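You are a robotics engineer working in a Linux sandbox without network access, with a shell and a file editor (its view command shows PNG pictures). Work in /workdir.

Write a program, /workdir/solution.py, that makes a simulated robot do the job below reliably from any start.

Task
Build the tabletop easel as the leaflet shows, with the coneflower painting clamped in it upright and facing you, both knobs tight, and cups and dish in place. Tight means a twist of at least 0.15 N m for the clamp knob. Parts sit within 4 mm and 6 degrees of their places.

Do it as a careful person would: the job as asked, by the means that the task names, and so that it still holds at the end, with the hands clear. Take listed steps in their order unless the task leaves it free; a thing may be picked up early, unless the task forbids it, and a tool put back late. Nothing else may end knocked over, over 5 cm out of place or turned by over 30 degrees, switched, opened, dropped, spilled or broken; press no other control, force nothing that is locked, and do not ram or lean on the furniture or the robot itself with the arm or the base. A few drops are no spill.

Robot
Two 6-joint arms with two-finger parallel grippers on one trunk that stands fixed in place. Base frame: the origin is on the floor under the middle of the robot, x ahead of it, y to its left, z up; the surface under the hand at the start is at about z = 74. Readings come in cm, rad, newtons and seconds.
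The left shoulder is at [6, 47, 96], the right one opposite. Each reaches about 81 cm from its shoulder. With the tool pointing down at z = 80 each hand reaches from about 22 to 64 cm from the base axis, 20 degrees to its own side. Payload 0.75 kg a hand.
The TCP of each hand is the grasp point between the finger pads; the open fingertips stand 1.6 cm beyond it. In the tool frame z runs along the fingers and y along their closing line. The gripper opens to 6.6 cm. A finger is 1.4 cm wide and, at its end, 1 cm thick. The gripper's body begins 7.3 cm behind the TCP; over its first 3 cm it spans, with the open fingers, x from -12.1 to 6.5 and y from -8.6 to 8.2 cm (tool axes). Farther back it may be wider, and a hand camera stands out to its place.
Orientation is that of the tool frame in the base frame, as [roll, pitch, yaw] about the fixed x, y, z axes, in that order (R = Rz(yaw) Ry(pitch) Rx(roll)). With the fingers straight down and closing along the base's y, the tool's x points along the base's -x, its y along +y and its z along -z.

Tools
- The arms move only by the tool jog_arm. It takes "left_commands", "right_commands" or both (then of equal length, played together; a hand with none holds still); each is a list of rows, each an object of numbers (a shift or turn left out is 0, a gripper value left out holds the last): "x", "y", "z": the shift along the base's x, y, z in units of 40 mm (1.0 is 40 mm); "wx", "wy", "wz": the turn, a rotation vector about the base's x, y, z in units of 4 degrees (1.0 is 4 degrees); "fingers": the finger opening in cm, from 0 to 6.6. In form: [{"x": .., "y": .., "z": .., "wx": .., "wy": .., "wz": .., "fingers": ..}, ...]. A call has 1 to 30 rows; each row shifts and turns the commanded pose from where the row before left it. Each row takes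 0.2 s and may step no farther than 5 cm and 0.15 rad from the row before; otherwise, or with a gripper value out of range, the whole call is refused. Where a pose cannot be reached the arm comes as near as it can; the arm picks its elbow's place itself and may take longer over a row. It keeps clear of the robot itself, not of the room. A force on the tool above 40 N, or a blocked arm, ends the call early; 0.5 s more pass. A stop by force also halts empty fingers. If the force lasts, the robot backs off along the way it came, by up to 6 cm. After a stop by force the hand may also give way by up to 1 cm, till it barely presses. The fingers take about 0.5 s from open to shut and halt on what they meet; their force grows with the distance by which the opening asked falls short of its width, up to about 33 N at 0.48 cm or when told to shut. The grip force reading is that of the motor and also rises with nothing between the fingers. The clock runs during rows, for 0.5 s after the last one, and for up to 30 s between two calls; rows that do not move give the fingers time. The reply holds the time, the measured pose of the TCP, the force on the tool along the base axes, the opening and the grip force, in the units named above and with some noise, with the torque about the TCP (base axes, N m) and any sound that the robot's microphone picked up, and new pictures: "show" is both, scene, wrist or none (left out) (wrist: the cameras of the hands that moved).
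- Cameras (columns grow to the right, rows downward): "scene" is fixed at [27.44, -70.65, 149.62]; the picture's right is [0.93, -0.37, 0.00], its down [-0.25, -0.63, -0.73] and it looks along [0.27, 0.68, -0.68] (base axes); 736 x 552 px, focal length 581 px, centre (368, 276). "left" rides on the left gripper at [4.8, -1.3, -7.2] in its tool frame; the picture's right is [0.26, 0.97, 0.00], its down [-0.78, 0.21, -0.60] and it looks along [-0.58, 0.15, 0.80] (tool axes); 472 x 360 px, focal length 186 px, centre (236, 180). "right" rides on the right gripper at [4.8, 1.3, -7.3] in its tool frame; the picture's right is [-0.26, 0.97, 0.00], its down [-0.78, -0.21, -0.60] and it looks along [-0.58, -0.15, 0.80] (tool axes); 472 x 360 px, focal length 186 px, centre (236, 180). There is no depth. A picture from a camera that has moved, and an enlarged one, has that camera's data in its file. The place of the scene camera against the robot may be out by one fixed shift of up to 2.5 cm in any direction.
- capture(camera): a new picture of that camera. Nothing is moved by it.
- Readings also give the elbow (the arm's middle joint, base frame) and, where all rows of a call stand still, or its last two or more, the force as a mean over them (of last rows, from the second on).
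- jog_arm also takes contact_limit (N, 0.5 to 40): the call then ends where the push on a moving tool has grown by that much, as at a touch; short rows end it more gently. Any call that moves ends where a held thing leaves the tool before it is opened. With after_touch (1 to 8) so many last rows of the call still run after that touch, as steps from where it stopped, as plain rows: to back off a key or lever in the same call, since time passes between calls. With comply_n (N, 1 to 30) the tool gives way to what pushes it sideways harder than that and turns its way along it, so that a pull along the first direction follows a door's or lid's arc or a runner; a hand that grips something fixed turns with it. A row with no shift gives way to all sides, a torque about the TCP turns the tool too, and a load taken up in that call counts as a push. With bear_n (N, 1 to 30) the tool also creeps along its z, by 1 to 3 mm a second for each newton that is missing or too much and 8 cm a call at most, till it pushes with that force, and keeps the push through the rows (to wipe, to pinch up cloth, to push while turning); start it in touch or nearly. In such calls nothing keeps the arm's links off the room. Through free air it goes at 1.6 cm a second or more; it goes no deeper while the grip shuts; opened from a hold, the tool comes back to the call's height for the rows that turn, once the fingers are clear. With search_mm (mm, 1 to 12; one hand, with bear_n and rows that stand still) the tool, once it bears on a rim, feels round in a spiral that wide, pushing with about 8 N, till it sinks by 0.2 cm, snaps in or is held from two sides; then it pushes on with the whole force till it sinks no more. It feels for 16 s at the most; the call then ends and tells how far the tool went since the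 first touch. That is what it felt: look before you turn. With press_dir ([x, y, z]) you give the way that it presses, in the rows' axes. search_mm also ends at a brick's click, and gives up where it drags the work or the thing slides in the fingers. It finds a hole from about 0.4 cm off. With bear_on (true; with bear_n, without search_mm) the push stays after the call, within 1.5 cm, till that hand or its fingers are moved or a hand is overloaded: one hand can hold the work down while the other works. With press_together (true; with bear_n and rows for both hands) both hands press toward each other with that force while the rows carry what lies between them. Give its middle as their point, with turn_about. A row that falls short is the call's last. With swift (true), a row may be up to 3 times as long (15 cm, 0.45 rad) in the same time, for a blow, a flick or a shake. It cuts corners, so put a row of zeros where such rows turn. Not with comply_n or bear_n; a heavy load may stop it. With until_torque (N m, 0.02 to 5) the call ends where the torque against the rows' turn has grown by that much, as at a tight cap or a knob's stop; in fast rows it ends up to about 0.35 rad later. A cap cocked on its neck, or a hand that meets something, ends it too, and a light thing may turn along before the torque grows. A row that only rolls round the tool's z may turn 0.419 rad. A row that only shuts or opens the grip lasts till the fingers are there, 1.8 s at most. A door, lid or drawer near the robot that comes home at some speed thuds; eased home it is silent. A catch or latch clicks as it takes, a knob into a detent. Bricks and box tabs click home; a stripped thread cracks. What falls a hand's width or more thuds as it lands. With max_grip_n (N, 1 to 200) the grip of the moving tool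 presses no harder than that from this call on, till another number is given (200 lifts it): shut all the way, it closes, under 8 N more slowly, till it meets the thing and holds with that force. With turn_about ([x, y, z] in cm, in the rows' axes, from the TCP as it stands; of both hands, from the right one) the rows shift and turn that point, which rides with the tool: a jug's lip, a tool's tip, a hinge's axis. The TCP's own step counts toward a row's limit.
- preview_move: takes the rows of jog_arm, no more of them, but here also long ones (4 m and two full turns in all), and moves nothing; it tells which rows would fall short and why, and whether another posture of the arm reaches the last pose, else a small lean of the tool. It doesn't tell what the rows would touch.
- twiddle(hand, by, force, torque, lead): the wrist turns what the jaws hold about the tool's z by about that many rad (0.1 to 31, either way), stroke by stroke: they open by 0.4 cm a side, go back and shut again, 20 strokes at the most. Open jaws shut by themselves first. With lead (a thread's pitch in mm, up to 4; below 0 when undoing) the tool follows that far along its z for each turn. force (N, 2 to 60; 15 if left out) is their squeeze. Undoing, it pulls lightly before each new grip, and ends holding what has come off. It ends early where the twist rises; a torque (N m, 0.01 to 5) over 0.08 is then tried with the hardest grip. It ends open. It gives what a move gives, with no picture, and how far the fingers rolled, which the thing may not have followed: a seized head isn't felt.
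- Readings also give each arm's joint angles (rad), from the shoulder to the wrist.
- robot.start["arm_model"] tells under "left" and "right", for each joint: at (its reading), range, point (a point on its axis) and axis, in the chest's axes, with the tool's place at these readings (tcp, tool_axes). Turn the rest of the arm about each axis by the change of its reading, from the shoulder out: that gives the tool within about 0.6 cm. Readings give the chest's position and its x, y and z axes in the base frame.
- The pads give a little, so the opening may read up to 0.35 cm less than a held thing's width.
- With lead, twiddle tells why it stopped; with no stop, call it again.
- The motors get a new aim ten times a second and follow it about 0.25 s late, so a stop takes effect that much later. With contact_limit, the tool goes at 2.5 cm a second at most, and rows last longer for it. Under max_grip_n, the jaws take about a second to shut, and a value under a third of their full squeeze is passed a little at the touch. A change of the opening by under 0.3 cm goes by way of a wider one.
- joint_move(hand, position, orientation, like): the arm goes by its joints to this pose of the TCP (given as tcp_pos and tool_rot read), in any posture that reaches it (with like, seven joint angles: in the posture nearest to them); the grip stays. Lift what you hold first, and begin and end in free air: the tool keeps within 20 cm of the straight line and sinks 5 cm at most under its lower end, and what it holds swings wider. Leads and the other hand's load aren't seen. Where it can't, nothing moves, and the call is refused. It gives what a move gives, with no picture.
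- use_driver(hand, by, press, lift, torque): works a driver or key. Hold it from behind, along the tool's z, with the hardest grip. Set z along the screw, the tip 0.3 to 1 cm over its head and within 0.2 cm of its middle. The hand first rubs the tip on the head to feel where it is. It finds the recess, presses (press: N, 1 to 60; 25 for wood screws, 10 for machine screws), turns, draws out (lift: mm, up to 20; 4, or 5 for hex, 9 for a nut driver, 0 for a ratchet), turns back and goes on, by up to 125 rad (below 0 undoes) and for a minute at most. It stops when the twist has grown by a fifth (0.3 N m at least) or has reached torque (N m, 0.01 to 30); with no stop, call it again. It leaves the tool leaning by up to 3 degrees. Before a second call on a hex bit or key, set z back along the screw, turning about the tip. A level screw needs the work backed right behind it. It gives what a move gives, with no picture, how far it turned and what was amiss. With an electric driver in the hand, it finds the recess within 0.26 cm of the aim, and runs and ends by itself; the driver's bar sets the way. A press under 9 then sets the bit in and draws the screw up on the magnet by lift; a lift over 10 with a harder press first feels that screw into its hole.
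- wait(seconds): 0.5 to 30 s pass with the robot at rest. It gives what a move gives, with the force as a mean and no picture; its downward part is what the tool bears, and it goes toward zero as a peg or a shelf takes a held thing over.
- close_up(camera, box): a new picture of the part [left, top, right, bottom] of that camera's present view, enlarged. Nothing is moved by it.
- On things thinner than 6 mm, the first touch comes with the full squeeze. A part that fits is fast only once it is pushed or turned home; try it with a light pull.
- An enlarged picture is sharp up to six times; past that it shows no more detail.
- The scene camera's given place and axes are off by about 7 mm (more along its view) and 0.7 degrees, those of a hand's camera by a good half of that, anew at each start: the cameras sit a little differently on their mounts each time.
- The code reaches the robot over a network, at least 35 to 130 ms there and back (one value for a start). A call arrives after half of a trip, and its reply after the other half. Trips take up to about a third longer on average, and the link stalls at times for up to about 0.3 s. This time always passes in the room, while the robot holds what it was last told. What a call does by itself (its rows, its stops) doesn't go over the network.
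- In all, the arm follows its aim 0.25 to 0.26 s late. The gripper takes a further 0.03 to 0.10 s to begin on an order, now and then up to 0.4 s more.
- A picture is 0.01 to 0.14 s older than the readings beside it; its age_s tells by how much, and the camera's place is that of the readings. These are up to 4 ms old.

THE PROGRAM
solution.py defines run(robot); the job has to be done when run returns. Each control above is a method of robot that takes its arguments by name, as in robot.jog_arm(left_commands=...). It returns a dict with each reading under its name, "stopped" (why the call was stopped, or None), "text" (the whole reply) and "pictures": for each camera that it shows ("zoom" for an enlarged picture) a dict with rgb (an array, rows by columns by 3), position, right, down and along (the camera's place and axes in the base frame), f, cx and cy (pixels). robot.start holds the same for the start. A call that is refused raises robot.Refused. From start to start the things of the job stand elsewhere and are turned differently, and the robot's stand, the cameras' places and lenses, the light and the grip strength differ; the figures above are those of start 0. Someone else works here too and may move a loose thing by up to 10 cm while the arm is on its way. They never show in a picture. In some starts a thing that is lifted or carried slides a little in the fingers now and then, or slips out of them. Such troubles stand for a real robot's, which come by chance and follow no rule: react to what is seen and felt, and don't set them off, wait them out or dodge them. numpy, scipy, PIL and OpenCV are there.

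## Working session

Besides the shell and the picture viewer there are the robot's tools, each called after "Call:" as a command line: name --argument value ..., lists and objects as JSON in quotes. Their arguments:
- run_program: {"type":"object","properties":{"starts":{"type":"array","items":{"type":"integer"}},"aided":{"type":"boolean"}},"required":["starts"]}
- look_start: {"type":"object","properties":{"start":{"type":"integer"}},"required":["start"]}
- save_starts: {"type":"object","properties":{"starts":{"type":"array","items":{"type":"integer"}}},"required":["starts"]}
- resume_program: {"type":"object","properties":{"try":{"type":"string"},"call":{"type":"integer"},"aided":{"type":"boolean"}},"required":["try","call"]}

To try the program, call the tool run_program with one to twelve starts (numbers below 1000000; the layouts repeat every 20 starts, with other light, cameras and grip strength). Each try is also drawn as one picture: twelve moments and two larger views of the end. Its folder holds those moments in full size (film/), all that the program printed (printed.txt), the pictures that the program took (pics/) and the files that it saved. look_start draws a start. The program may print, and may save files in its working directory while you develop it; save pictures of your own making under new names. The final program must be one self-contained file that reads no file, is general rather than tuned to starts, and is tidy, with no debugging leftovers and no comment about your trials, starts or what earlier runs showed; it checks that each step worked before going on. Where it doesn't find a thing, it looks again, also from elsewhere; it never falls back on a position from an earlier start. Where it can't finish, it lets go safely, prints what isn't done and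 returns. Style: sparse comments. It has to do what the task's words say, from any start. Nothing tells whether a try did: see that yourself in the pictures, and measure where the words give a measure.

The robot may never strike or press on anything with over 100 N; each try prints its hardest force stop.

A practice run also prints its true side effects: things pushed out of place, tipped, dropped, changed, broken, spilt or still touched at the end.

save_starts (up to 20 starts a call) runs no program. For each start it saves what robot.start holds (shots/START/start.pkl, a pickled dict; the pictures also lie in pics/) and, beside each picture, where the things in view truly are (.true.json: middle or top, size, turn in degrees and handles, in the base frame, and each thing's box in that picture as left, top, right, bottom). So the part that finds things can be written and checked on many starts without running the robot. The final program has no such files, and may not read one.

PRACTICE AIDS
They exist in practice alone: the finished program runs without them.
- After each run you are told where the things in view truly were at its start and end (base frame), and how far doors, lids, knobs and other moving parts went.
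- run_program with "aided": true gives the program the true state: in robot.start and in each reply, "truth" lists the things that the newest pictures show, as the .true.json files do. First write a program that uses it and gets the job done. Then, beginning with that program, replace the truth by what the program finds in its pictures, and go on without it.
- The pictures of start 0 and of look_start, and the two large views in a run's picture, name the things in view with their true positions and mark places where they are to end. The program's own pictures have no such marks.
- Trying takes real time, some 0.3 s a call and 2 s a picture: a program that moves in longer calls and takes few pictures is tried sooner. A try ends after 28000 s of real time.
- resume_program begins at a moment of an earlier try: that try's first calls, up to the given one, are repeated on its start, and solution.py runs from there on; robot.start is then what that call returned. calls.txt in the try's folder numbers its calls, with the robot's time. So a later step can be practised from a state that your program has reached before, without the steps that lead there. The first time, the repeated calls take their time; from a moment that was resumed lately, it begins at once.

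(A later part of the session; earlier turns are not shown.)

```bash
cd /workdir; sed -n 411,820p src/g_handling.py
```

```text
                step = self.pushed(part, T, onward, ground)
                if step:
                    on_board = np.max(42 - np.abs(apply(inv(self.board.T) @ step[1], part.shape.corners)[:, 1]))
                    toil = 0.6 + (onward is not way) + 1.5 * self.bumps(part, step[1]) + 2 * (on_board < 2)
                    heapq.heappush(queue, (cost + toil, next(count), False, path + [(onward, *step)]))
        return []

    def plan(self, part, place, aside=False, staged=0):
        """The cheapest way to go on: the first arm, its hold and joint angles, and a handover, a spot or None."""
        holds, (firsts, picks) = all_holds(part.name), self.beginnings(part)
        starts = {arm: cost.min(1) for arm, (cost, _) in picks.items()}
        ends = {arm: self.deliveries(arm, part, firsts, place)[0].min(1) for arm in starts}
        options = [(np.inf if aside else np.min(starts[arm] + ends[arm]), arm, np.argmin(starts[arm] + ends[arm]), None)
                   for arm in starts]
        if min(options, key=first)[0] > 9:
            if firsts is not holds:
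                ends = {arm: self.deliveries(arm, part, holds, place)[0].min(1) for arm in self.arms}
            if part.name in OFF_CENTRE and not aside:
                options += self.handovers(part, firsts, starts, ends, False)
            if min(options, key=first)[0] > 16 and part.name != 'painting':
                options += [(cost + 12 * staged, *rest) for cost, *rest in self.stagings(part, firsts, starts, ends, aside)]
            if min(options, key=first)[0] > 25 and not aside:
                options += self.handovers(part, firsts, starts, ends, True)
        log('PLAN',part.name,[('%.1f'%o[0],o[1].name[0],type(o[3]).__name__) for o in sorted(options,key=first)[:3]]) #DEV
        cost, arm, k, then = min(options, key=first)
        if cost == np.inf:
            raise Mishap('no way was found to bring the %s to its place' % part.name)
        j = picks[arm][0][k].argmin()
        return arm, firsts.G[k, j], firsts.width[k], picks[arm][1][k, j], then


# ---------------------------------------------------------------- picking, handing over and putting in

class Hands(Planner):
    def fetch(self, part, place, aside=False):
        """Gets the part into a hand that can put it in its place and returns that arm; or just sets it aside."""
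        staged = 0
        for _ in range(10):
            if part.held and part.name == 'painting' and overlap(part) < 0.6:
                self.deepen(self.holder(part), part)
            arm, G, width, q, then = self.plan(part, place, aside, staged)
            log('   hold',arm.name,apply(G,PAD),'z',G[:3,2],'y',G[:3,1],'q',q) #DEV
            if not part.held:
                self.pick(arm, part, G, width, q)
            elif then is None:
                return arm
            elif isinstance(then, Spot):
                self.set_down(arm, part, then)
                staged += 1
                if aside:
                    return None
            else:
                self.hand_over(arm, part, *then)
        raise Mishap('the %s could not be taken hold of' % part.name)

    def views(self, arms, points):
        """Enlarged views of the points from the scene's camera and these arms', if they show any of them."""
        return [self.snap(arm, points) for arm in arms + [None] if self.shows(arm, points, self.parts) > 0.1]

    def look_at(self, arms, part):
        """Sharpens the pose of a part that a hand is near."""
        views = self.views(arms, part.corners)
        self.unsettle(part, 0.1)
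        if not self.fit(views, [part], 0.55):
            raise Mishap('the %s is not where it was' % part.name)

    def square(self, part, T):
        """Of the part's poses that look alike, takes the one that is turned like T."""
        local = inv(T) @ part.T
        if part.name in ROUND + TWOFOLD + ('upright',):
            self.belief.reframe(part, turn(Z, -heading(local) if part.name in ROUND else 180 * (local[0, 0] < 0)))

    def identify(self, arm, part):
        """Makes sure from close by how the part lies, or finds where it has gone. True if it is as was thought."""
        wide, T = self.snap(arm), part.T
        self.orient(wide, [part])
        views = self.views([arm], part.corners + RANDOM.normal(size=part.corners.shape) * 0.4)
        part.found = False
        if not (self.adopt(part, [(T, 1)], views) and self.borne_out(views, part) > 0.7):
            part.found = False
            self.seek([part], views + [wide], T)
        if not part.found:
            raise Mishap('the %s has gone' % part.name)
        self.square(part, T)
        return norm(part.centre - apply(T, part.shape.centre)) < 0.6 and apart(T, part.T)[1] < 10

    def inspect(self, part):
        """Has the nearer hand's camera look at a part."""
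        arm = min(self.arms, key=lambda arm: (arm.held is not None, -arm.side * part.centre[1]))
        self.park(arm.other)
        way = unit(part.centre - arm.shoulder.T[:3, 3]) - 0.6 * Z
        self.travel(arm, self.vantage(arm, part.corners, 17 + part.shape.radius, way, 45), OPEN)
        self.identify(arm, part)

    def take_stock(self, lost=()):
        """Surveys the table, and looks from close by for parts that are no longer found."""
        known = self.parts + list(lost)
        self.survey()
        for part in known:
            if not part.found:
                with contextlib.suppress(Mishap):
                    self.inspect(part)

    def gauge_easel(self):
        """Measures anew where the easel stands, for it slides easily; False if it can't be made out."""
        standing = [p for p in self.parts if p.placed]
        points = np.vstack([p.corners for p in standing])
        views = [self.snap(None, points)] + [self.snap(arm) for arm in self.arms if self.shows(arm, points, standing) > 0.3]
        before, results = self.belief.save(), []
        for cm in (0.15, 0.8, 3):
            self.unsettle(self.base, cm)
            share = fit(self.belief, views, [self.rests] + standing[::-1], self.blockers(), 0)[0]
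            results.append((share - 0.02 * cm, self.belief.save()))
            self.belief.restore(before)
            if share > 0.72:
                break
        share, best = max(results, key=first)
        if share > 0.5:
            self.belief.restore(best)
        log('   EASEL',*['%.2f'%r[0] for r in results],(inv(self.board.T)@self.base.T)[:2,3],'%.1f'%heading(inv(self.board.T)@self.base.T)) #DEV
        return share > 0.5

    def shove(self, part):
        options = (self.nudges if part.name == 'painting' else self.pushes)(part)
        cost, arm, track, gap, q, goal = min(options, key=first, default=[np.inf] * 6)
        if cost == np.inf:
            raise Mishap('the %s can be neither gripped nor pushed' % part.name)
        log('SHOVE',part.name,'%.1f'%cost,arm.name,'%.1f'%gap,apply(inv(self.board.T),[part.centre,apply(goal,part.shape.centre)]).ravel()) #DEV
        self.park(arm.other)
        self.travel(arm, q, gap)
        T = part.T
        if self.identify(arm, part):
            track = pose((part.centre - apply(T, part.shape.centre)) * (1, 1, 0)) @ track
            if part.name == 'painting':
                arm.slide(shift(z=1.5) @ track[1], fingers=0)
                arm.settle(shift(z=0.5) @ track[1], 0.15, PAD)
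                arm.settle(shift(z=0.06) @ track[1], 0.07, PAD)
                log('   hover',(arm.T-track[1])[:3,3],arm.force) #DEV
                arm.send([{'fingers': float(opening)} for opening in np.r_[np.linspace(1, gap, int(2 * gap)), gap, gap - 1]])
                arm.draw_back(6)
            else:
                arm.slide(shift(z=1) @ track[1])
                arm.settle(track[1], 0.15, PAD)
                arm.slide(track[2], 0.5)
                arm.draw_back(5, pose(0.4 * unit((track[1] - track[2])[:3, 3]) + 0.5 * Z))
            part.local = goal
            self.identify(arm, part)
            log('   shoved to',apply(inv(self.board.T),part.centre),part.T[2,:3]) #DEV

    def scoop_up(self, arm, part, G):
        """Brings the lower finger under the lying painting; returns how far."""
        arm.slide(scoop(part.T, G[None], self.ground())[0][0, 0] @ shift(z=-2.6), 2)
        self.look_at([arm], part)
        (track,), (gap,), (under,) = scoop(part.T, G[None], self.ground())
        if gap == TILT_GAP:
            arm.touch_down(track[0])
            arm.slide(shift(z=-0.25) @ track[1], 0.4, pressing=True)
            arm.slide(track[2:4], 0.8, pressing=True)
            arm.grip(0.2)
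            arm.slide(track[4:7], 1.2, pressing=True)
            arm.grip(1.4)
            arm.slide(track[7], 0.6)
        else:
            arm.settle(shift(z=0.3) @ track[0], 0.13, PAD)
            arm.slide(shift(z=-0.1) @ track[:2], 0.5)
        return under

    def peep(self,arm,T): #DEV
        tip=lambda T:apply(T,(0,-np.sign(T[2,1])*TILT_GAP/2,1.6)); self.snap(arm,tip(arm.T)+box(*[(-2,2)]*3)) #DEV
        log('   peep slant %.0f'%(np.arcsin(-arm.T[2,2])/DEG),'off',tip(arm.T)-tip(T),arm.force) #DEV

    def close_on(self, arm, part, G, width):
        under = self.scoop_up(arm, part, G) if lies_flat(part, part.T) else None
        if under is None:
            arm.slide(part.T @ G @ shift(z=-2.6), 2)
            self.look_at([arm], part)
            arm.settle(part.T @ G @ shift(z=-2.2), 0.2, PAD, arm.T[:3, 2])
            arm.slide(part.T @ G, 1)
            arm.settle(part.T @ G, 0.13, PAD, tries=3)
            log('   closing, off by',apply(inv(part.T@G)@arm.T,PAD)-PAD,arm.force) #DEV
        arm.grip(0)
        log('   gap %.2f for %.2f'%(arm.gap,width)) #DEV
        if not 0.3 * width - 0.05 < arm.gap < width + (0.35 if under is None else 0.7):
            arm.grip(width + WIDER)
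            arm.draw_back()
            raise Mishap('the %s was not gripped' % part.name)
        self.belief.attach(part, arm.hand)
        expected = part.local @ G
        centred = shift(y=-apply(expected, PAD)[1]) @ pose(PAD, swing(expected[:3, 1], Y)) @ pose(-PAD) @ part.local
        arm.held, arm.width, arm.other.held = part, arm.gap + 0.1, None
        part.local, part.level = centred if under is None else shift(z=1.5 - under) @ inv(G), False
        self.unsettle(part, 0.15 if under is None else 0.5)

    def let_go(self, arm, parent=None, back=5):
        if arm.held:
            self.belief.attach(arm.held, parent)
        arm.held = None
        arm.grip(arm.width + LOOSE)
        arm.draw_back(back)

    def pick(self, arm, part, G, width, q):
        self.park(arm.other)
        self.travel(arm, q, scoop(part.T, G[None], self.ground())[1][0] if lies_flat(part, part.T) else width + WIDER)
        if self.identify(arm, part):
            self.close_on(arm, part, G, width)
            arm.slide(shift(z=max(3, BOARD_Z + 2 - part.corners[:, 2].min())) @ arm.T, 1)
            self.check_hold(arm)

    def deepen(self, arm, part):
        """Stands the painting on its far edge and slides the fingers farther onto it."""
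        way = inv(part.local)[:3, 2]
        R = turn(Z, RANDOM.uniform(0, 360, 400))[:, :3, :3] @ swing(np.sign(way) * (np.abs(way) == np.abs(way).max()), -Z)
        places = apply(arm.T, PAD) + RANDOM.normal(size=(400, 3)) * (5, 5, 0)
        T, wobble = self.ground().rest(PATTERNS[part.name], places, R)
        room = self.room_of(part, T, [body for body in self.scenery(part) if body not in (self.board, self.table)])
        cost, q = arm.reach(shift(z=np.array((3, 0, -1.2))) @ (T @ inv(part.local))[:, None], 1, self.obstacles(arm), 1)
        cost += np.where((wobble < 0.1) & (room > 1.5), 0.3 * np.nan_to_num(norm((q[:, 0] - arm.q) * PACE, axis=1)), np.inf)
        if cost.min() < np.inf:
            self.travel(arm, q[cost.argmin(), 0])
            self.orient(self.snap(arm))
            self.check_hold(arm)
            T, lacking = T[cost.argmin()], 1.3 - overlap(part)
            arm.settle(shift(z=0.5) @ T @ inv(part.local), 0.25)
            self.carry(arm, shift(z=-0.7) @ T)
            arm.grip(0.9)
            self.carry(arm, shift(z=-lacking) @ T)
            arm.target = None
            arm.grip(0)
            part.local = inv(arm.T) @ shift(z=(T - part.T)[2, 3]) @ part.T
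            self.unsettle(part, 0.3)
            arm.slide(shift(z=3) @ arm.T, 1)
            self.check_hold(arm)
            log('   deepened to %.2f'%overlap(part),arm.gap) #DEV

    def seize(self, part, poses, holds):
        """Grips a part where it is, so that it can be led through the poses; returns the arm, or None if there is no way."""
        cost, arm, G, width, q = self.steering(part, poses, holds)
        if cost < np.inf:
            self.park(arm.other)
            self.travel(arm, q, width + WIDER)
            self.close_on(arm, part, G, width)
            return arm

    def check_hold(self, arm):
        if not self.gauge_hold(arm):
            raise Mishap('the %s is not in the hand as it should be' % arm.held.name)

    def gauge_hold(self, arm):
        """Finds how the part sits in the fingers; False if it can't be made out."""
        part, views, local = arm.held, self.views([arm], arm.held.corners), arm.held.local
        self.unsettle(part, 0.1)
        if self.fit(views, [part], 0.62):
            return True
        views = self.views([arm], apply(arm.T, PAD + box(*[(-1, 1)] * 3) * (part.shape.radius + 1)))
        before, results = self.belief.save(), []
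        for axis, degrees in [(Y, a) for a in (0, -20, 20, -45, 45, -75, 75)] + [(axis, a) for axis in (X, Z) for a in (-18, 18)]:
            part.local = turn(axis, degrees, PAD) @ local
            self.unsettle(part, 0.6)
            self.fit(views, [part], 0.3)
            results.append((self.borne_out(views, part), self.belief.save()))
            self.belief.restore(before)
        share, best = max(results, key=first)
        log('   rehold',*['%.2f'%r[0] for r in results]) #DEV
        if share > 0.58:
            self.belief.restore(best)
        return share > 0.58

    def hand_over(self, giver, part, G, width, q, r):
        taker = giver.other
        log('   to',apply(G,PAD),'z',G[:3,2],'y',G[:3,1]) #DEV
        self.park(taker)
        self.travel(giver, q)
        self.check_hold(giver)
        self.travel(taker, r, width + WIDER)
        self.look_at([taker], part)
        self.close_on(taker, part, G, width)
        self.let_go(giver, back=6)
        self.park(giver)
        self.check_hold(taker)

    def carry(self, arm, poses, step=0.5, **limits):
        """Moves the held part through these poses, pressing on what is in its way."""
        arm.slide(poses @ inv(arm.held.local), step, pressing=True, **limits)

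    def bring(self, arm, part, place):
        """Brings the part to the beginning of its way in."""
        holds = Holds(part.name, inv(part.local)[None], [arm.width], [0])
        cost, q = self.deliveries(arm, part, holds, place)
        self.belief.reframe(part, inv(holds.G[0, cost.argmin()] @ part.local))
        self.unsettle(part, 0.05)
        self.travel(arm, q[0, cost.argmin()])

    def set_down(self, arm, part, spot):
        self.bring(arm, part, spot)
        self.gauge_hold(arm)
        arm.settle(shift(z=0.6) @ spot.T @ inv(part.local), 0.25)
        self.carry(arm, shift(z=-0.3) @ spot.T)
        self.let_go(arm)
        self.identify(arm, part)

    def sight(self, part, place):
        """Measures how the held part lies against its place."""
        views = []
        for mouth in place.mouths:
            ends = np.array([apply(part.T, mouth), apply(place.pose(place.depth), mouth)])
            views += self.views(self.arms, (ends[:, None] + box(*[(-1.4, 1.4)] * 3)).reshape(-1, 3))
        self.unsettle(part, 0.03)
        for body in place.sight:
            self.unsettle(body, 0.02)
        if not self.match_up(views, part, place):
            raise Mishap('the %s and its place do not look as they should' % part.name)
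        log('   sight',len(views),'off',*[apply(inv(place.pose(place.depth))@part.T,m)-m for m in place.mouths],rotvec(inv(place.pose())@part.T)/DEG) #DEV

    def match_up(self, views, part, place):
        """Fits a part and its place to the views, if need be allowing for them having shifted."""
        before = self.belief.save()
        if self.fit(views, place.sight + [part], 0.55):
            match = np.concatenate([matches(views, body, self.blockers()) for body in place.sight])
            if len(match) < 60 or match.mean() > 0.58:
                return True
            log('   place share %.2f'%match.mean(),len(match)) #DEV
        self.belief.restore(before)
        self.gauge_easel()
        if part.held:
            self.check_hold(self.holder(part))
        for body in {part, *place.sight}:
            self.unsettle(body, 0.25)
        return self.fit(views, place.sight + [part], 0.5)

    def short(self, part, place):
        """How far the part is from home."""
        return np.mean((apply(inv(place.pose()) @ part.T, place.mouths) - place.mouths)[:, 2])

    def engaged(self, part, place, within=0.45):
        """Whether the part is in its place or on the last of its way there."""
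        local, middle = inv(place.pose()) @ part.T, place.mouths.mean(0)
        square = 1 if part.name in ROUND else abs(local[0, 0]) if part.name in TWOFOLD + ('upright',) else local[0, 0]
        return (norm((apply(local, middle) - middle)[:2]) < within and min(square, local[2, 2]) > np.cos(within / 2)
                and -0.6 < self.short(part, place) < place.depth + within - 0.4)

    def watch(self, arm, place):
        """Brings the arm's camera to where it sees a part meet its place."""
        points = apply(place.pose(place.depth), (place.mouths[:, None] + box((-1.5, 1.5), (-1.5, 1.5), (0.3,))).reshape(-1, 3))
        way = unit(points.mean(0) - arm.shoulder.T[:3, 3] + (0, 0, -10))
        with contextlib.suppress(Mishap):
            self.travel(arm, self.vantage(arm, points, 19 + np.ptp(place.mouths[:, 1]) / 2, way, 50), OPEN)

    def line_up(self, arm, part, place, start):
        for lift, within in ((0.4, 0.15), (0.08, 0.07)):
            T = place.pose(place.depth + lift) @ start @ inv(part.local)
            arm.settle(T, within, apply(part.local, place.mouths.mean(0)), part.T[:3, 2] * (lift > 0.2))
            self.sight(part, place)

    def enter(self, arm, part, place):
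        tracks = place.pose(place.depth) @ place.entries @ inv(part.local)
        cost = sum(np.minimum(arm.reach(tracks, arm.width, self.obstacles(arm), least)[0], 9) for least in (-2, -0.6, -0.1, 0.4))
        entry = place.entries[np.argmin(cost + RANDOM.uniform(0, 1.5, len(tracks)))]
        self.line_up(arm, part, place, entry[0])
        self.carry(arm, place.pose(place.depth) @ entry[1:])
        if place.pose()[2, 2] < 0.5:
            self.unsettle(self.base, 0.2)
            self.sight(part, place)
        log('   entered to %.2f'%(place.depth-self.short(part,place)),(inv(place.pose())@part.T)[:2,3],arm.force) #DEV
        return place.depth - self.short(part, place) > min(-0.5 * entry[-1, 2, 3], 0.45 * place.depth)

    def press_home(self, arm, part, place):
        """Slides the part home by stages, rocking it where it sticks."""
        for _ in range(8 + int(place.depth)):
            short = self.short(part, place)
            out = max(short - (1.3 if short > place.depth - 1.5 else 3), -0.5)
            self.carry(arm, place.pose(out), 0.5 if out < 1 else 1)
            left = self.short(part, place)
            log('   push to %.2f: %.2f'%(out,left),(inv(place.pose())@part.T)[:2,3],arm.force) #DEV
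            if left < 0.15:
                return
            if left > max(out, 0) + 0.7 or short - left < 0.1:
                self.carry(arm, place.pose(left))
                with contextlib.suppress(Mishap):
                    self.check_hold(arm)
                    self.sight(part, place)
                left = self.short(part, place)
                if left < 0.15:
                    return
                rocking = turn(np.array((X, Y, -X, -Y)), 2, place.mouths.mean(0))
                self.carry(arm, place.pose(left - 0.6) @ np.concatenate([rocking, [EYE]]))
        raise Mishap('the %s sticks' % part.name)

    def put_in(self, arm, part, place):
        for _ in range(8):
            if self.enter(arm, part, place):
                return
            self.carry(arm, place.pose(place.depth + 0.7))
            arm.target = None
        raise Mishap('the %s does not go in' % part.name)

    def back_out(self, arm, part, place):
        """Frees the hand of the easel after a mishap: a part that is well in stays there, any other is drawn out."""
        if self.short(part, place) > place.depth - 1.3:
            arm.draw_back(0, pose(place.pose()[:3, 2] * (place.depth + 1.5 - self.short(part, place))))
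        if self.short(part, place) < place.depth - 0.2:
            self.let_go(arm, self.base)

    def release(self, arm, part, place):
        self.let_go(arm, self.base)
        self.unsettle(part, 0.15)
        if not self.match_up(self.views(self.arms, part.corners), part, place):
            raise Mishap('the %s did not stay in its place' % part.name)
        log('   REST',part.name,offset(inv(place.pose())@part.T)*(1,1,1,57,57,57)) #DEV
```

```bash
cd /workdir; cat src/h_build.py src/x_run.py
```

```text
# ---------------------------------------------------------------- the easel

def corners_first(x, y, lean, inward, last):
    """Tracks on which a foot dips one of its corners into the socket, finds both walls and straightens up."""
    steps = ((-inward, 0.2, 1), (-inward, -0.3, 1), (0.15, -0.4, 1), (0.2, -0.45, 0.65), (0.2, -0.5, 0.3), (0.15, -0.6, 0.05), (0, -last, 0))
    return np.array([[pose(across * way + down * Z) @ turn(np.cross(Z, way), share * lean, way * (x, y, 0))
                      for across, down, share in steps] for way in box(SIDES, SIDES, (0,))])


LEDGE_Z, RAIL_TOP = PEG_HOLE + 0.7, SHOULDER + 1.2
PITCH, SNUG, HOME = 0.1, 0.17, 0.27
TIGHT, PATIENCE = 0.16, 9000
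HEIGHTS = {'ledge': LEDGE_Z, 'clamp': LEDGE_Z + 12.6, 'rail': SHOULDER}
ORDER = (('upright', 1), ('upright', -1), ('peg', 1), ('peg', -1), ('ledge', 0), ('painting', 0), ('clamp', 0), ('rail', 0),
         ('knob', 1), ('knob', -1), ('dish', 0), ('cup', 1), ('cup', -1))
EASEL = Shape([box((-9.7, 9.7), (-10.5, 10.5), (0, 6)), apply(FRAME, bar((-2, 1.6), (0, RAIL_TOP + 1.6))),
               apply(FRAME, bar((-3.7, 0), (6, 9.5)))], step=None)


class Builder(Hands):
    def __init__(self, robot):
        super().__init__(robot)
        self.outline, self.setbacks = Body('easel', EASEL, parent=self.base), 0

    def placed(self, *names):
        return [p for p in self.parts if p.name in names and p.placed]

    def occupant(self, name, side):
        return next((p for p in self.placed(name) if p.side == side), None)

    def post(self, side):
        """The frame of an upright, or of where it is to stand."""
        upright = self.occupant('upright', side)
        return upright.T if upright else self.outline.T @ FRAME @ shift(y=side * SPAN)

    def easel(self):
        left, right = self.post(1), self.post(-1)
        return pose((left + right)[:3, 3] / 2, facing((left + right)[:3, 2], apply(left, Z * SHAFT) - apply(right, Z * SHAFT)))

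    def place(self, name, side):
        base, posts, slots = self.base, self.placed('upright'), [(0, s * SPAN, 0) for s in SIDES]
        ledge, rail = self.occupant('ledge', 0), self.occupant('rail', 0)
        if name == 'upright':
            return Place(lambda: self.outline.T @ FRAME @ shift(y=side * SPAN), SOCKET, [base], entries=corners_first(0.69, 0.99, 20, 0.2, 1.2))
        if name == 'peg':
            return Place(lambda: self.post(side) @ shift(-0.81, 0, PEG_HOLE) @ turn(Y, -90), 2, posts + [base], [(0, 0, -2)])
        if name in HEIGHTS:
            top, above = (STUD, 1.5) if name == 'rail' else (SHOULDER, 3.1)
            return Place(lambda: self.easel() @ shift(z=HEIGHTS[name]), top - HEIGHTS[name], posts, slots, above=above)
        if name == 'painting':
            return Place(lambda: pose(apply(ledge.T if ledge else self.easel() @ shift(z=LEDGE_Z), (-1.05, 0, 1.6)),
                                      (self.easel() @ turn(Y, -5))[:3, :3]), 0.68, self.placed('ledge') + posts, slots, above=1.5)
        if name == 'knob':
            def seat():
                return apply(inv(self.post(side)) @ rail.T, (0, 0, 1.2))[2] if rail else RAIL_TOP
            return Thread(lambda: self.post(side) @ shift(z=seat()), STUD - RAIL_TOP, posts + self.placed('rail'))
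        entries = corners_first(2.1, 3.2, 12, 0.3, 0.9) if name == 'dish' else shift(z=np.array([(0.25, -1.1)]))
        return Recess(lambda: self.outline.T @ shift(-6.365, 7.21 * side, PLATE - 0.7), 0.7, [base], entries=entries)

    def choose(self, name, place):
        """The part to use for a place: the one in hand, the one on its way in, or the nearest."""
        for attempt in range(3):
            if attempt:
                self.hunt()
            parts = [p for p in self.parts if p.name == name and not p.placed]
            if parts:
                return min(parts, key=lambda p: (not p.held, not self.engaged(p, place), abs(p.centre[1] - place.pose()[1, 3])))
        raise Stuck('no %s was found' % name)

    def site_base(self):
        """Turns the base on the board till it faces the robot; once it bears parts, only if it is far off."""
        if self.base.placed and not self.gauge_easel():
            self.base.placed = False
            self.take_stock()
        for _ in range(6):
            if not self.base.found:
                self.hunt()
                continue
            goal, slack = self.board.T @ shift(-5.65, 0, 0), 3 if self.placed('upright') else 1
            degrees = heading(inv(goal) @ self.base.T)
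            self.base.placed = self.base.level = abs(degrees) < 4 * slack and apart(goal, self.base.T)[0] < 2 + slack
            if self.base.placed:
                return
            log('SITE',*apart(goal,self.base.T)) #DEV
            self.empty_hands()
            turns = goal @ shift(y=-0.7 * (abs(degrees) > 15)) @ turn(Z, np.linspace(degrees, 0, 2 + int(abs(degrees) / 15)))
            poses = np.concatenate([[self.base.T], turns, [goal]])
            for count in range(len(poses), 2, -2):
                arm = self.seize(self.base, poses[:count], all_holds('base'))
                if arm:
                    break
            else:
                self.base.placed = self.base.level = abs(degrees) < 25
                if self.base.placed:
                    return
                break
            self.carry(arm, shift(z=0.15) @ poses[1:count], 1)
            arm.target = None
            arm.settle(poses[count - 1] @ inv(self.base.local), 0.2, tries=2)
            self.let_go(arm)
            self.unsettle(self.base, 0.5)
            self.identify(arm, self.base)
            self.take_stock()
        raise Mishap('the base cannot be made to face the robot')

    def free(self, part):
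        """Sees to it that the part can be picked up."""
        for attempt in range(16):
            if self.ease(part) < np.inf and attempt > 1:
                self.take_stock()
            if not part.found:
                raise Mishap('the %s has gone' % part.name)
            if self.ease(part) < np.inf:
                return
            if not attempt:
                self.inspect(part)
                continue
            for other in self.parts:
                if other not in (part, self.base) and not other.placed and norm(other.centre - part.centre) < 22:
                    other.found = False
                    helps = self.ease(part) < np.inf
                    other.found = True
                    if helps and other.name != 'painting' and self.ease(other) < np.inf:
                        log('IN THE WAY',other.name) #DEV
                        self.fetch(other, self.place(other.name, 1), aside=True)
                        break
            else:
                self.shove(part)

    def make_room(self):
        """Sets aside the parts that the easel would stand on or put out of reach."""
        self.site_base()
        for part in sorted(self.parts, key=lambda p: not p.held):
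            if not part.placed and part.name not in ('upright', 'painting'):
                self.free(part)
                if (part.held or self.ease(part, more=[self.outline]) > self.ease(part) + 2
                        or self.room_of(part, part.T, [self.outline]) < 0):
                    log('ASIDE',part.name) #DEV
                    self.fetch(part, self.place(part.name, 1), aside=True)

    def touches(self, arm, points, way, scatter, bodies):
        """Poses in which the shut fingertips stand at one of the points, pointing about that way; their costs and joint angles."""
        ways = unit(RANDOM.normal(size=(900, 3)) * scatter + way)
        R = rot(ways * RANDOM.uniform(-np.pi, np.pi, (900, 1))) @ swing(Z, ways)
        lead = (box((-0.7, 0.7), (-1, 1), (0,)) @ R.swapaxes(1, 2) @ way).max(1)
        T = pose(RANDOM.choice(points, 900) - 1.6 * ways - np.outer(lead, way), R)
        cost, q = arm.reach(T[:, None] @ shift(z=np.array((-6, -3, 0))), 0, bodies, 0.1)
        return T, cost + 0.4 * (1 - ways @ way) / scatter ** 2, np.nan_to_num(q)

    def hold_down(self, arm, others):
        """Presses the base onto the board with the shut fingertips, from where they keep clear of the other bodies."""
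        points = apply(self.base.T, box((-6.365,), (-7.21, 0, 7.21), (PLATE + 0.4,)))
        T, cost, q = self.touches(arm, points, -Z, 0.45, self.scenery(None) + others)
        cost += 8 / np.maximum(arm.room(q[:, -1], 0, others), 0.1)
        if cost.min() == np.inf:
            raise Mishap('there is no way to hold the easel down')
        T = T[cost.argmin()]
        self.travel(arm, q[cost.argmin(), 0], 0)
        arm.slide(T)
        arm.settle(T, 0.25, tries=2)
        arm.slide(shift(z=-1.9) @ T, 0.7, pressing=True)
        log('   holding down',arm.name,T[:3,2],arm.T[2,3]-T[2,3],arm.force) #DEV

    def poke(self, peg, place):
        """Pushes a peg home with the shut fingertips."""
        way, before, out = -place.pose()[:3, 2], place.pose(), self.short(peg, place)
        points = apply(place.pose(out + 1.5 + 0.5), box((-0.4, -0.55, -0.7), (0,), (0,)))
        T, cost, q, arm = min([(*self.touches(arm, points, way, 0.2, self.scenery(peg)), arm) for arm in self.arms],
                              key=lambda option: option[1].min())
        if cost.min() == np.inf:
            raise Mishap('the peg cannot be pushed in')
        self.park(arm.other)
        self.travel(arm, q[cost.argmin(), 0], 3)
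        self.sight(peg, place)
        T = place.pose() @ inv(before) @ T[cost.argmin()]
        arm.slide(T @ shift(z=-2), fingers=0)
        arm.slide(T)
        arm.settle(T, 0.15, PAD, tries=3)
        arm.slide(pose(way * (out + 1)) @ T, 0.5, pressing=True)
        log('   POKE',arm.name,'out %.2f'%out,'went %.2f'%((arm.T-T)[:3,3]@way),between(T[:3,2],way),arm.force) #DEV
        arm.draw_back()

    def trace(self, part, place, views):
        """Finds how far along its way into the place a part is; False if it isn't there."""
        before, results = self.belief.save(), []
        for out in np.arange(0, place.depth + 0.1, 0.4 + place.depth / 12):
            part.local, part.parent, part.found, part.level = inv(self.base.T) @ place.pose(out), self.base, True, False
            self.belief.forget(part, spread((0.07, 0.07, 0.25), 2.5))
            self.fit(views, place.sight + [part], 0.3)
            match = matches(views, part, self.blockers())
            log('    trace',part.name,'%.2f'%out,len(match),'%.2f'%(np.sum(match)/(len(match)+1e-9)),'%.2f'%self.short(part,place)) #DEV
            if len(match) > 20 and match.mean() > 0.52 and self.engaged(part, place):
                results.append((np.sum(match - 0.45), self.belief.save()))
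            self.belief.restore(before)
        if results:
            self.belief.restore(max(results, key=first)[1])
        return bool(results)

    def review(self, part, place):
        """Looks from close by at a place in the easel; True if the part is in it or on its way in."""
        points = np.vstack([apply(place.pose(out), part.shape.corners) for out in (0, place.depth)])
        arms = sorted(self.arms, key=lambda arm: (arm.held is not None, -arm.side * apply(inv(self.base.T), points)[:, 1].mean()))
        for arm in arms:
            if not arm.held:
                self.park(arm.other)
                head = points[(points - points.mean(0)) @ place.pose()[:3, 2] >= 0]
                way, scope = unit(points.mean(0) - arm.shoulder.T[:3, 3]), 45
                if part.name == 'peg':
                    way, scope = self.base.T[:3, :3] @ (0.45, -arm.side, -0.1), 18
                self.travel(arm, self.vantage(arm, head, 15 + part.shape.radius + place.depth / 2, way, scope), OPEN)
                self.gauge_easel()
                if self.trace(part, place, self.views([arm], points + RANDOM.normal(size=points.shape) * 0.3)):
                    log('   REVIEW',part.name,offset(inv(place.pose())@part.T)*(1,1,1,57,57,57)) #DEV
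                    return True
        return False

    def secure(self, peg, place):
        """Sees to it that a peg is all the way in; False if it can't be made out."""
        for _ in range(4):
            if not self.review(peg, place):
                return False
            if self.short(peg, place) < SNUG:
                break
            self.poke(peg, place)
        return self.short(peg, place) < HOME

    def screw_on(self, arm, knob, place):
        """Sets the knob on its stud and gives it a first turn."""
        for _ in range(4):
            self.line_up(arm, knob, place, shift(z=0.25))
            if norm((inv(place.pose()) @ knob.T)[:2, 3]) < 0.22:
                break
        turns = place.pose(place.depth - 0.5) @ turn(Z, np.arange(0, -61, -10))
        self.carry(arm, turns[0])
        far = arm.reach(shift(z=0.5) @ turns[None] @ inv(knob.local), arm.width + LOOSE, self.obstacles(arm))[0] < np.inf
        with contextlib.suppress(Mishap):
            self.carry(arm, turns[1:7 if far else 4], 1.5)
        log('   on stud',offset(inv(place.pose())@knob.T),arm.force) #DEV

    def stroking(self, knob, place):
        """The arm, joint angles and track in the knob's frame with which the knob is best turned from the side."""
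        holds, out = all_holds('knob'), self.short(knob, place)
        holds = holds.only((holds.width > 2) & (holds.G[:, 0, 2, 2] < -0.4))
        options = [(*self.steering(knob, place.pose(out) @ turn(Z, np.linspace(0, -d, 2 + d // 20)), holds), d)
                   for d in (150, 120, 90, 60, 45)]
        cost, arm, G, width, q, degrees = min(options, key=lambda option: option[0] + 400 / option[-1])
        if cost == np.inf:
            raise Mishap('the knob cannot be turned')
        log('   strokes',arm.name,degrees,G[:3,2]) #DEV
        self.park(arm.other)
        self.travel(arm, q, width + WIDER)
        return arm, turn(Z, np.linspace(0, -degrees, 13)) @ G, degrees / 360

    def stroke(self, arm, track, knob, gripping):
        """Turns the hand along the track and back; returns the twist that it felt at the far end."""
        gap = arm.gap
        arm.slide(track[0])
        arm.settle(track[0], 0.18, PAD, tries=2)
        if gripping:
            arm.grip(0)
        arm.slide(pose(-0.2 * knob.T[:3, 2]) @ track[1:], 3, pressing=True)
        twist, arm.target = arm.twist(knob.T), None
        log('   STROKE',gripping,offset(inv(track[-1])@arm.T)[:3],arm.force,'raw %.2f'%(arm.torque@knob.T[:3,2]),'gap %.2f'%arm.gap,'twist %.2f'%twist) #DEV
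        if gripping:
            arm.grip(gap)
        arm.slide(track[::-1] @ shift(z=-1), 3.5)
        return twist

    def turn_down(self, knob, place):
        """Turns the knob by a few turns at most, the other hand holding the easel down; True once it is tight."""
        arm, track, share = self.stroking(knob, place)
        swept = arm.line(place.pose(self.short(knob, place)) @ track)[::8]
        self.hold_down(arm.other, [body for q in swept for body in arm.bodies_at(q)])
        idle, hard, heights = None, 0, []
        while hard < 3 and len(heights) < (6 if heights and heights[-1] < 0.16 else 3):
            for body in [knob, self.base] + self.placed('upright', 'rail'):
                self.unsettle(body, 0.08)
            self.sight(knob, place)
            heights.append(self.short(knob, place))
            log('   HEIGHT %.3f'%heights[-1],'easel',(inv(self.board.T)@self.base.T)[:2,3],'%.1f'%heading(self.base.T),[(t['yaw'],t['centre'][2]) for t in self.robot.truth or () if t['name']=='clamp knob' and norm(t['centre']-knob.centre)<6]) #DEV
            T = pose(knob.T[:3, 3] - PITCH / 2 * knob.T[:3, 2], place.pose()[:3, :3]) @ track
            if idle is None and heights[-1] < 0.2:
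                idle = max(self.stroke(arm, T, knob, False) for _ in range(2))
            for _ in range(int(np.ceil(1 / share))):
                if hard < 3:
                    twist = self.stroke(arm, T, knob, True)
                    hard += idle is not None and twist > idle + TIGHT
        arm.draw_back()
        arm.other.draw_back(5, shift(z=1.5))
        return hard >= 3

    def tighten(self, knob, place):
        """Screws the knob tight, pushing the pegs back in whenever the rocking has made them creep."""
        for _ in range(4):
            tight = self.turn_down(knob, place)
            for peg in self.placed('peg'):
                self.secure(peg, self.place('peg', peg.side))
            self.site_base()
            if tight:
                return
        raise Mishap('the knob does not get tight')

    def insert(self, part, place):
        """Fetches a part and puts it in its place, or a knob on its stud."""
        self.free(part)
        arm = self.fetch(part, place)
        self.bring(arm, part, place)
        self.check_hold(arm)
        self.watch(arm.other, place)
        self.sight(part, place)
        (self.screw_on if part.name == 'knob' else self.put_in)(arm, part, place)
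        return arm

    def fit_part(self, name, side):
        self.site_base()
        place = self.place(name, side)
        part, arm = self.choose(name, place), None
        log('STEP',name,side) #DEV
        try:
            if part.held or not self.engaged(part, place):
                arm = self.insert(part, place)
            elif name not in ('knob', 'peg') and self.short(part, place) > HOME:
                self.square(part, place.pose())
                arm = self.seize(part, place.pose(np.linspace(self.short(part, place), place.last, 5)), all_holds(name))
                if arm and place.last:
                    self.carry(arm, place.pose(place.depth + 0.7))
                    self.put_in(arm, part, place)
            if arm and type(place) is Place:
                self.press_home(arm, part, place)
                self.carry(arm, place.pose(-0.1))
        except Mishap:
            if part.held and self.engaged(part, place, 1):
                self.back_out(self.holder(part), part, place)
            raise
        if arm:
            self.release(arm, part, place)
        if name == 'knob' and self.engaged(part, place):
            self.tighten(part, place)
        if name == 'peg' and self.short(part, place) > SNUG:
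            self.secure(part, place)
        if not self.home(part, place):
            raise Mishap('the %s is not home' % name)
        self.belief.attach(part, self.base)
        part.placed, part.side = True, side
        checkpoint('in_%s%d'%(part.name,self.kit.index(part))) #DEV

    def check_easel(self):
        """Looks at the parts that were put in. Those that are no longer home count as not placed if they can be
        put in anew; the names of the others are returned."""
        parts, doubtful = [self.occupant(*step) for step in ORDER if self.occupant(*step)], []
        if not parts or not self.base.placed:
            return doubtful
        points = np.vstack([p.corners for p in parts])
        for arm in self.arms:
            way = unit(points.mean(0) - arm.shoulder.T[:3, 3] * (1, 0.4, 1))
            self.travel(arm, self.vantage(arm, points, 26, way), OPEN)
        self.gauge_easel()
        for part in parts:
            views, place = self.views(self.arms, part.corners), self.place(part.name, part.side)
            self.unsettle(part, 0.1)
            self.fit(views, place.sight + [part], 0.55)
            log('   CHECK',part.name,'%.2f'%self.borne_out(views,part),offset(inv(place.pose())@part.T)*(1,1,1,57,57,57)) #DEV
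            if self.belied(views, part, 0.45) or not self.home(part, place):
                doubtful.append(part)
        amiss = []
        for part in doubtful:
            place = self.place(part.name, part.side)
            if not ((self.secure if part.name == 'peg' else self.review)(part, place) and self.home(part, place)):
                part.placed = part.name not in ('dish', 'cup', parts[-1].name)
                amiss += [part.name] * part.placed
        return amiss

    def home(self, part, place):
        return self.engaged(part, place) and self.short(part, place) < HOME

    def empty_hands(self):
        for arm in self.arms:
            if arm.held:
                self.fetch(arm.held, self.place(arm.held.name, 1), aside=True)

    def recover(self):
        """Finds out how things stand after a mishap."""
        for arm in self.arms:
            arm.target = None
            if arm.held is self.base:
                self.let_go(arm)
            if arm.held:
                arm.grip(0)
                if arm.gap < 0.6 * (arm.width - 0.1) - 0.05:
                    self.belief.attach(arm.held, self.base)
                    arm.held.found, arm.held = False, None
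            if not arm.held:
                arm.grip(arm.gap + 1)
        lost = []
        for part in self.kit:
            if part.parent is self.base and not part.placed:
                places = [self.place(*step) for step in self.steps_left() if step[0] == part.name and self.base.placed]
                if not (places and norm(part.centre - places[0].pose()[:3, 3]) < 25 and self.review(part, places[0])):
                    self.belief.attach(part, None)
                    part.local, part.found = shift(z=min(BOARD_Z + 3 - part.centre[2], 0)) @ part.T, False
                    lost.append(part)
        self.take_stock(lost)

    def steps_left(self):
        return [step for step in ORDER if not self.occupant(*step)]

    def persist(self, action, *arguments):
        """Does something, and after a mishap finds out how things stand and tries again."""
        for attempt in range(10):
            try:
                if attempt:
                    self.recover()
                return action(*arguments)
            except (Mishap, self.robot.Refused) as trouble:
                log('MISHAP',str(trouble)[:200]) #DEV
                reason = str(trouble)
            if self.arms[0].time > PATIENCE:
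                break
            self.setbacks += 1
        raise Stuck(reason)

    def next_step(self):
        if self.setbacks % 3 == 2:
            self.empty_hands()
            self.check_easel()
            self.setbacks += 1
            self.recover()
        self.fit_part(*self.steps_left()[0])
        self.setbacks = 0

    def build(self):
        """Takes the steps in their order; returns the names of the parts that don't look right in the end."""
        self.persist(self.get_bearings)
        checkpoint('seen') #DEV
        with contextlib.suppress(Stuck):
            self.persist(self.make_room)
        for _ in range(4):
            self.setbacks = 0
            while self.steps_left():
                self.persist(self.next_step)
            self.persist(self.site_base)
            amiss = self.persist(self.check_easel)
            if not self.steps_left():
                return amiss
            self.persist(self.recover)
        raise Stuck('parts keep coming out of their places')

    def withdraw(self):
        """Sets down what is still held and takes the hands clear."""
        for action in (self.empty_hands, *[functools.partial(self.park, arm) for arm in self.arms]):
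            try:
                action()
            except (Mishap, self.robot.Refused) as trouble:
                print('While taking the hands clear:', trouble)


def run(robot):
    builder = Builder(robot)
    try:
        amiss = builder.build()
    except Stuck as trouble:
        print('Stopped because %s. Not done:' % trouble, ', '.join(step[0] for step in builder.steps_left()) or 'the last check')
    else:
        print('All parts were put in, but these do not look right: ' + ', '.join(amiss) if amiss else 'The easel is built.')
    builder.withdraw()
```

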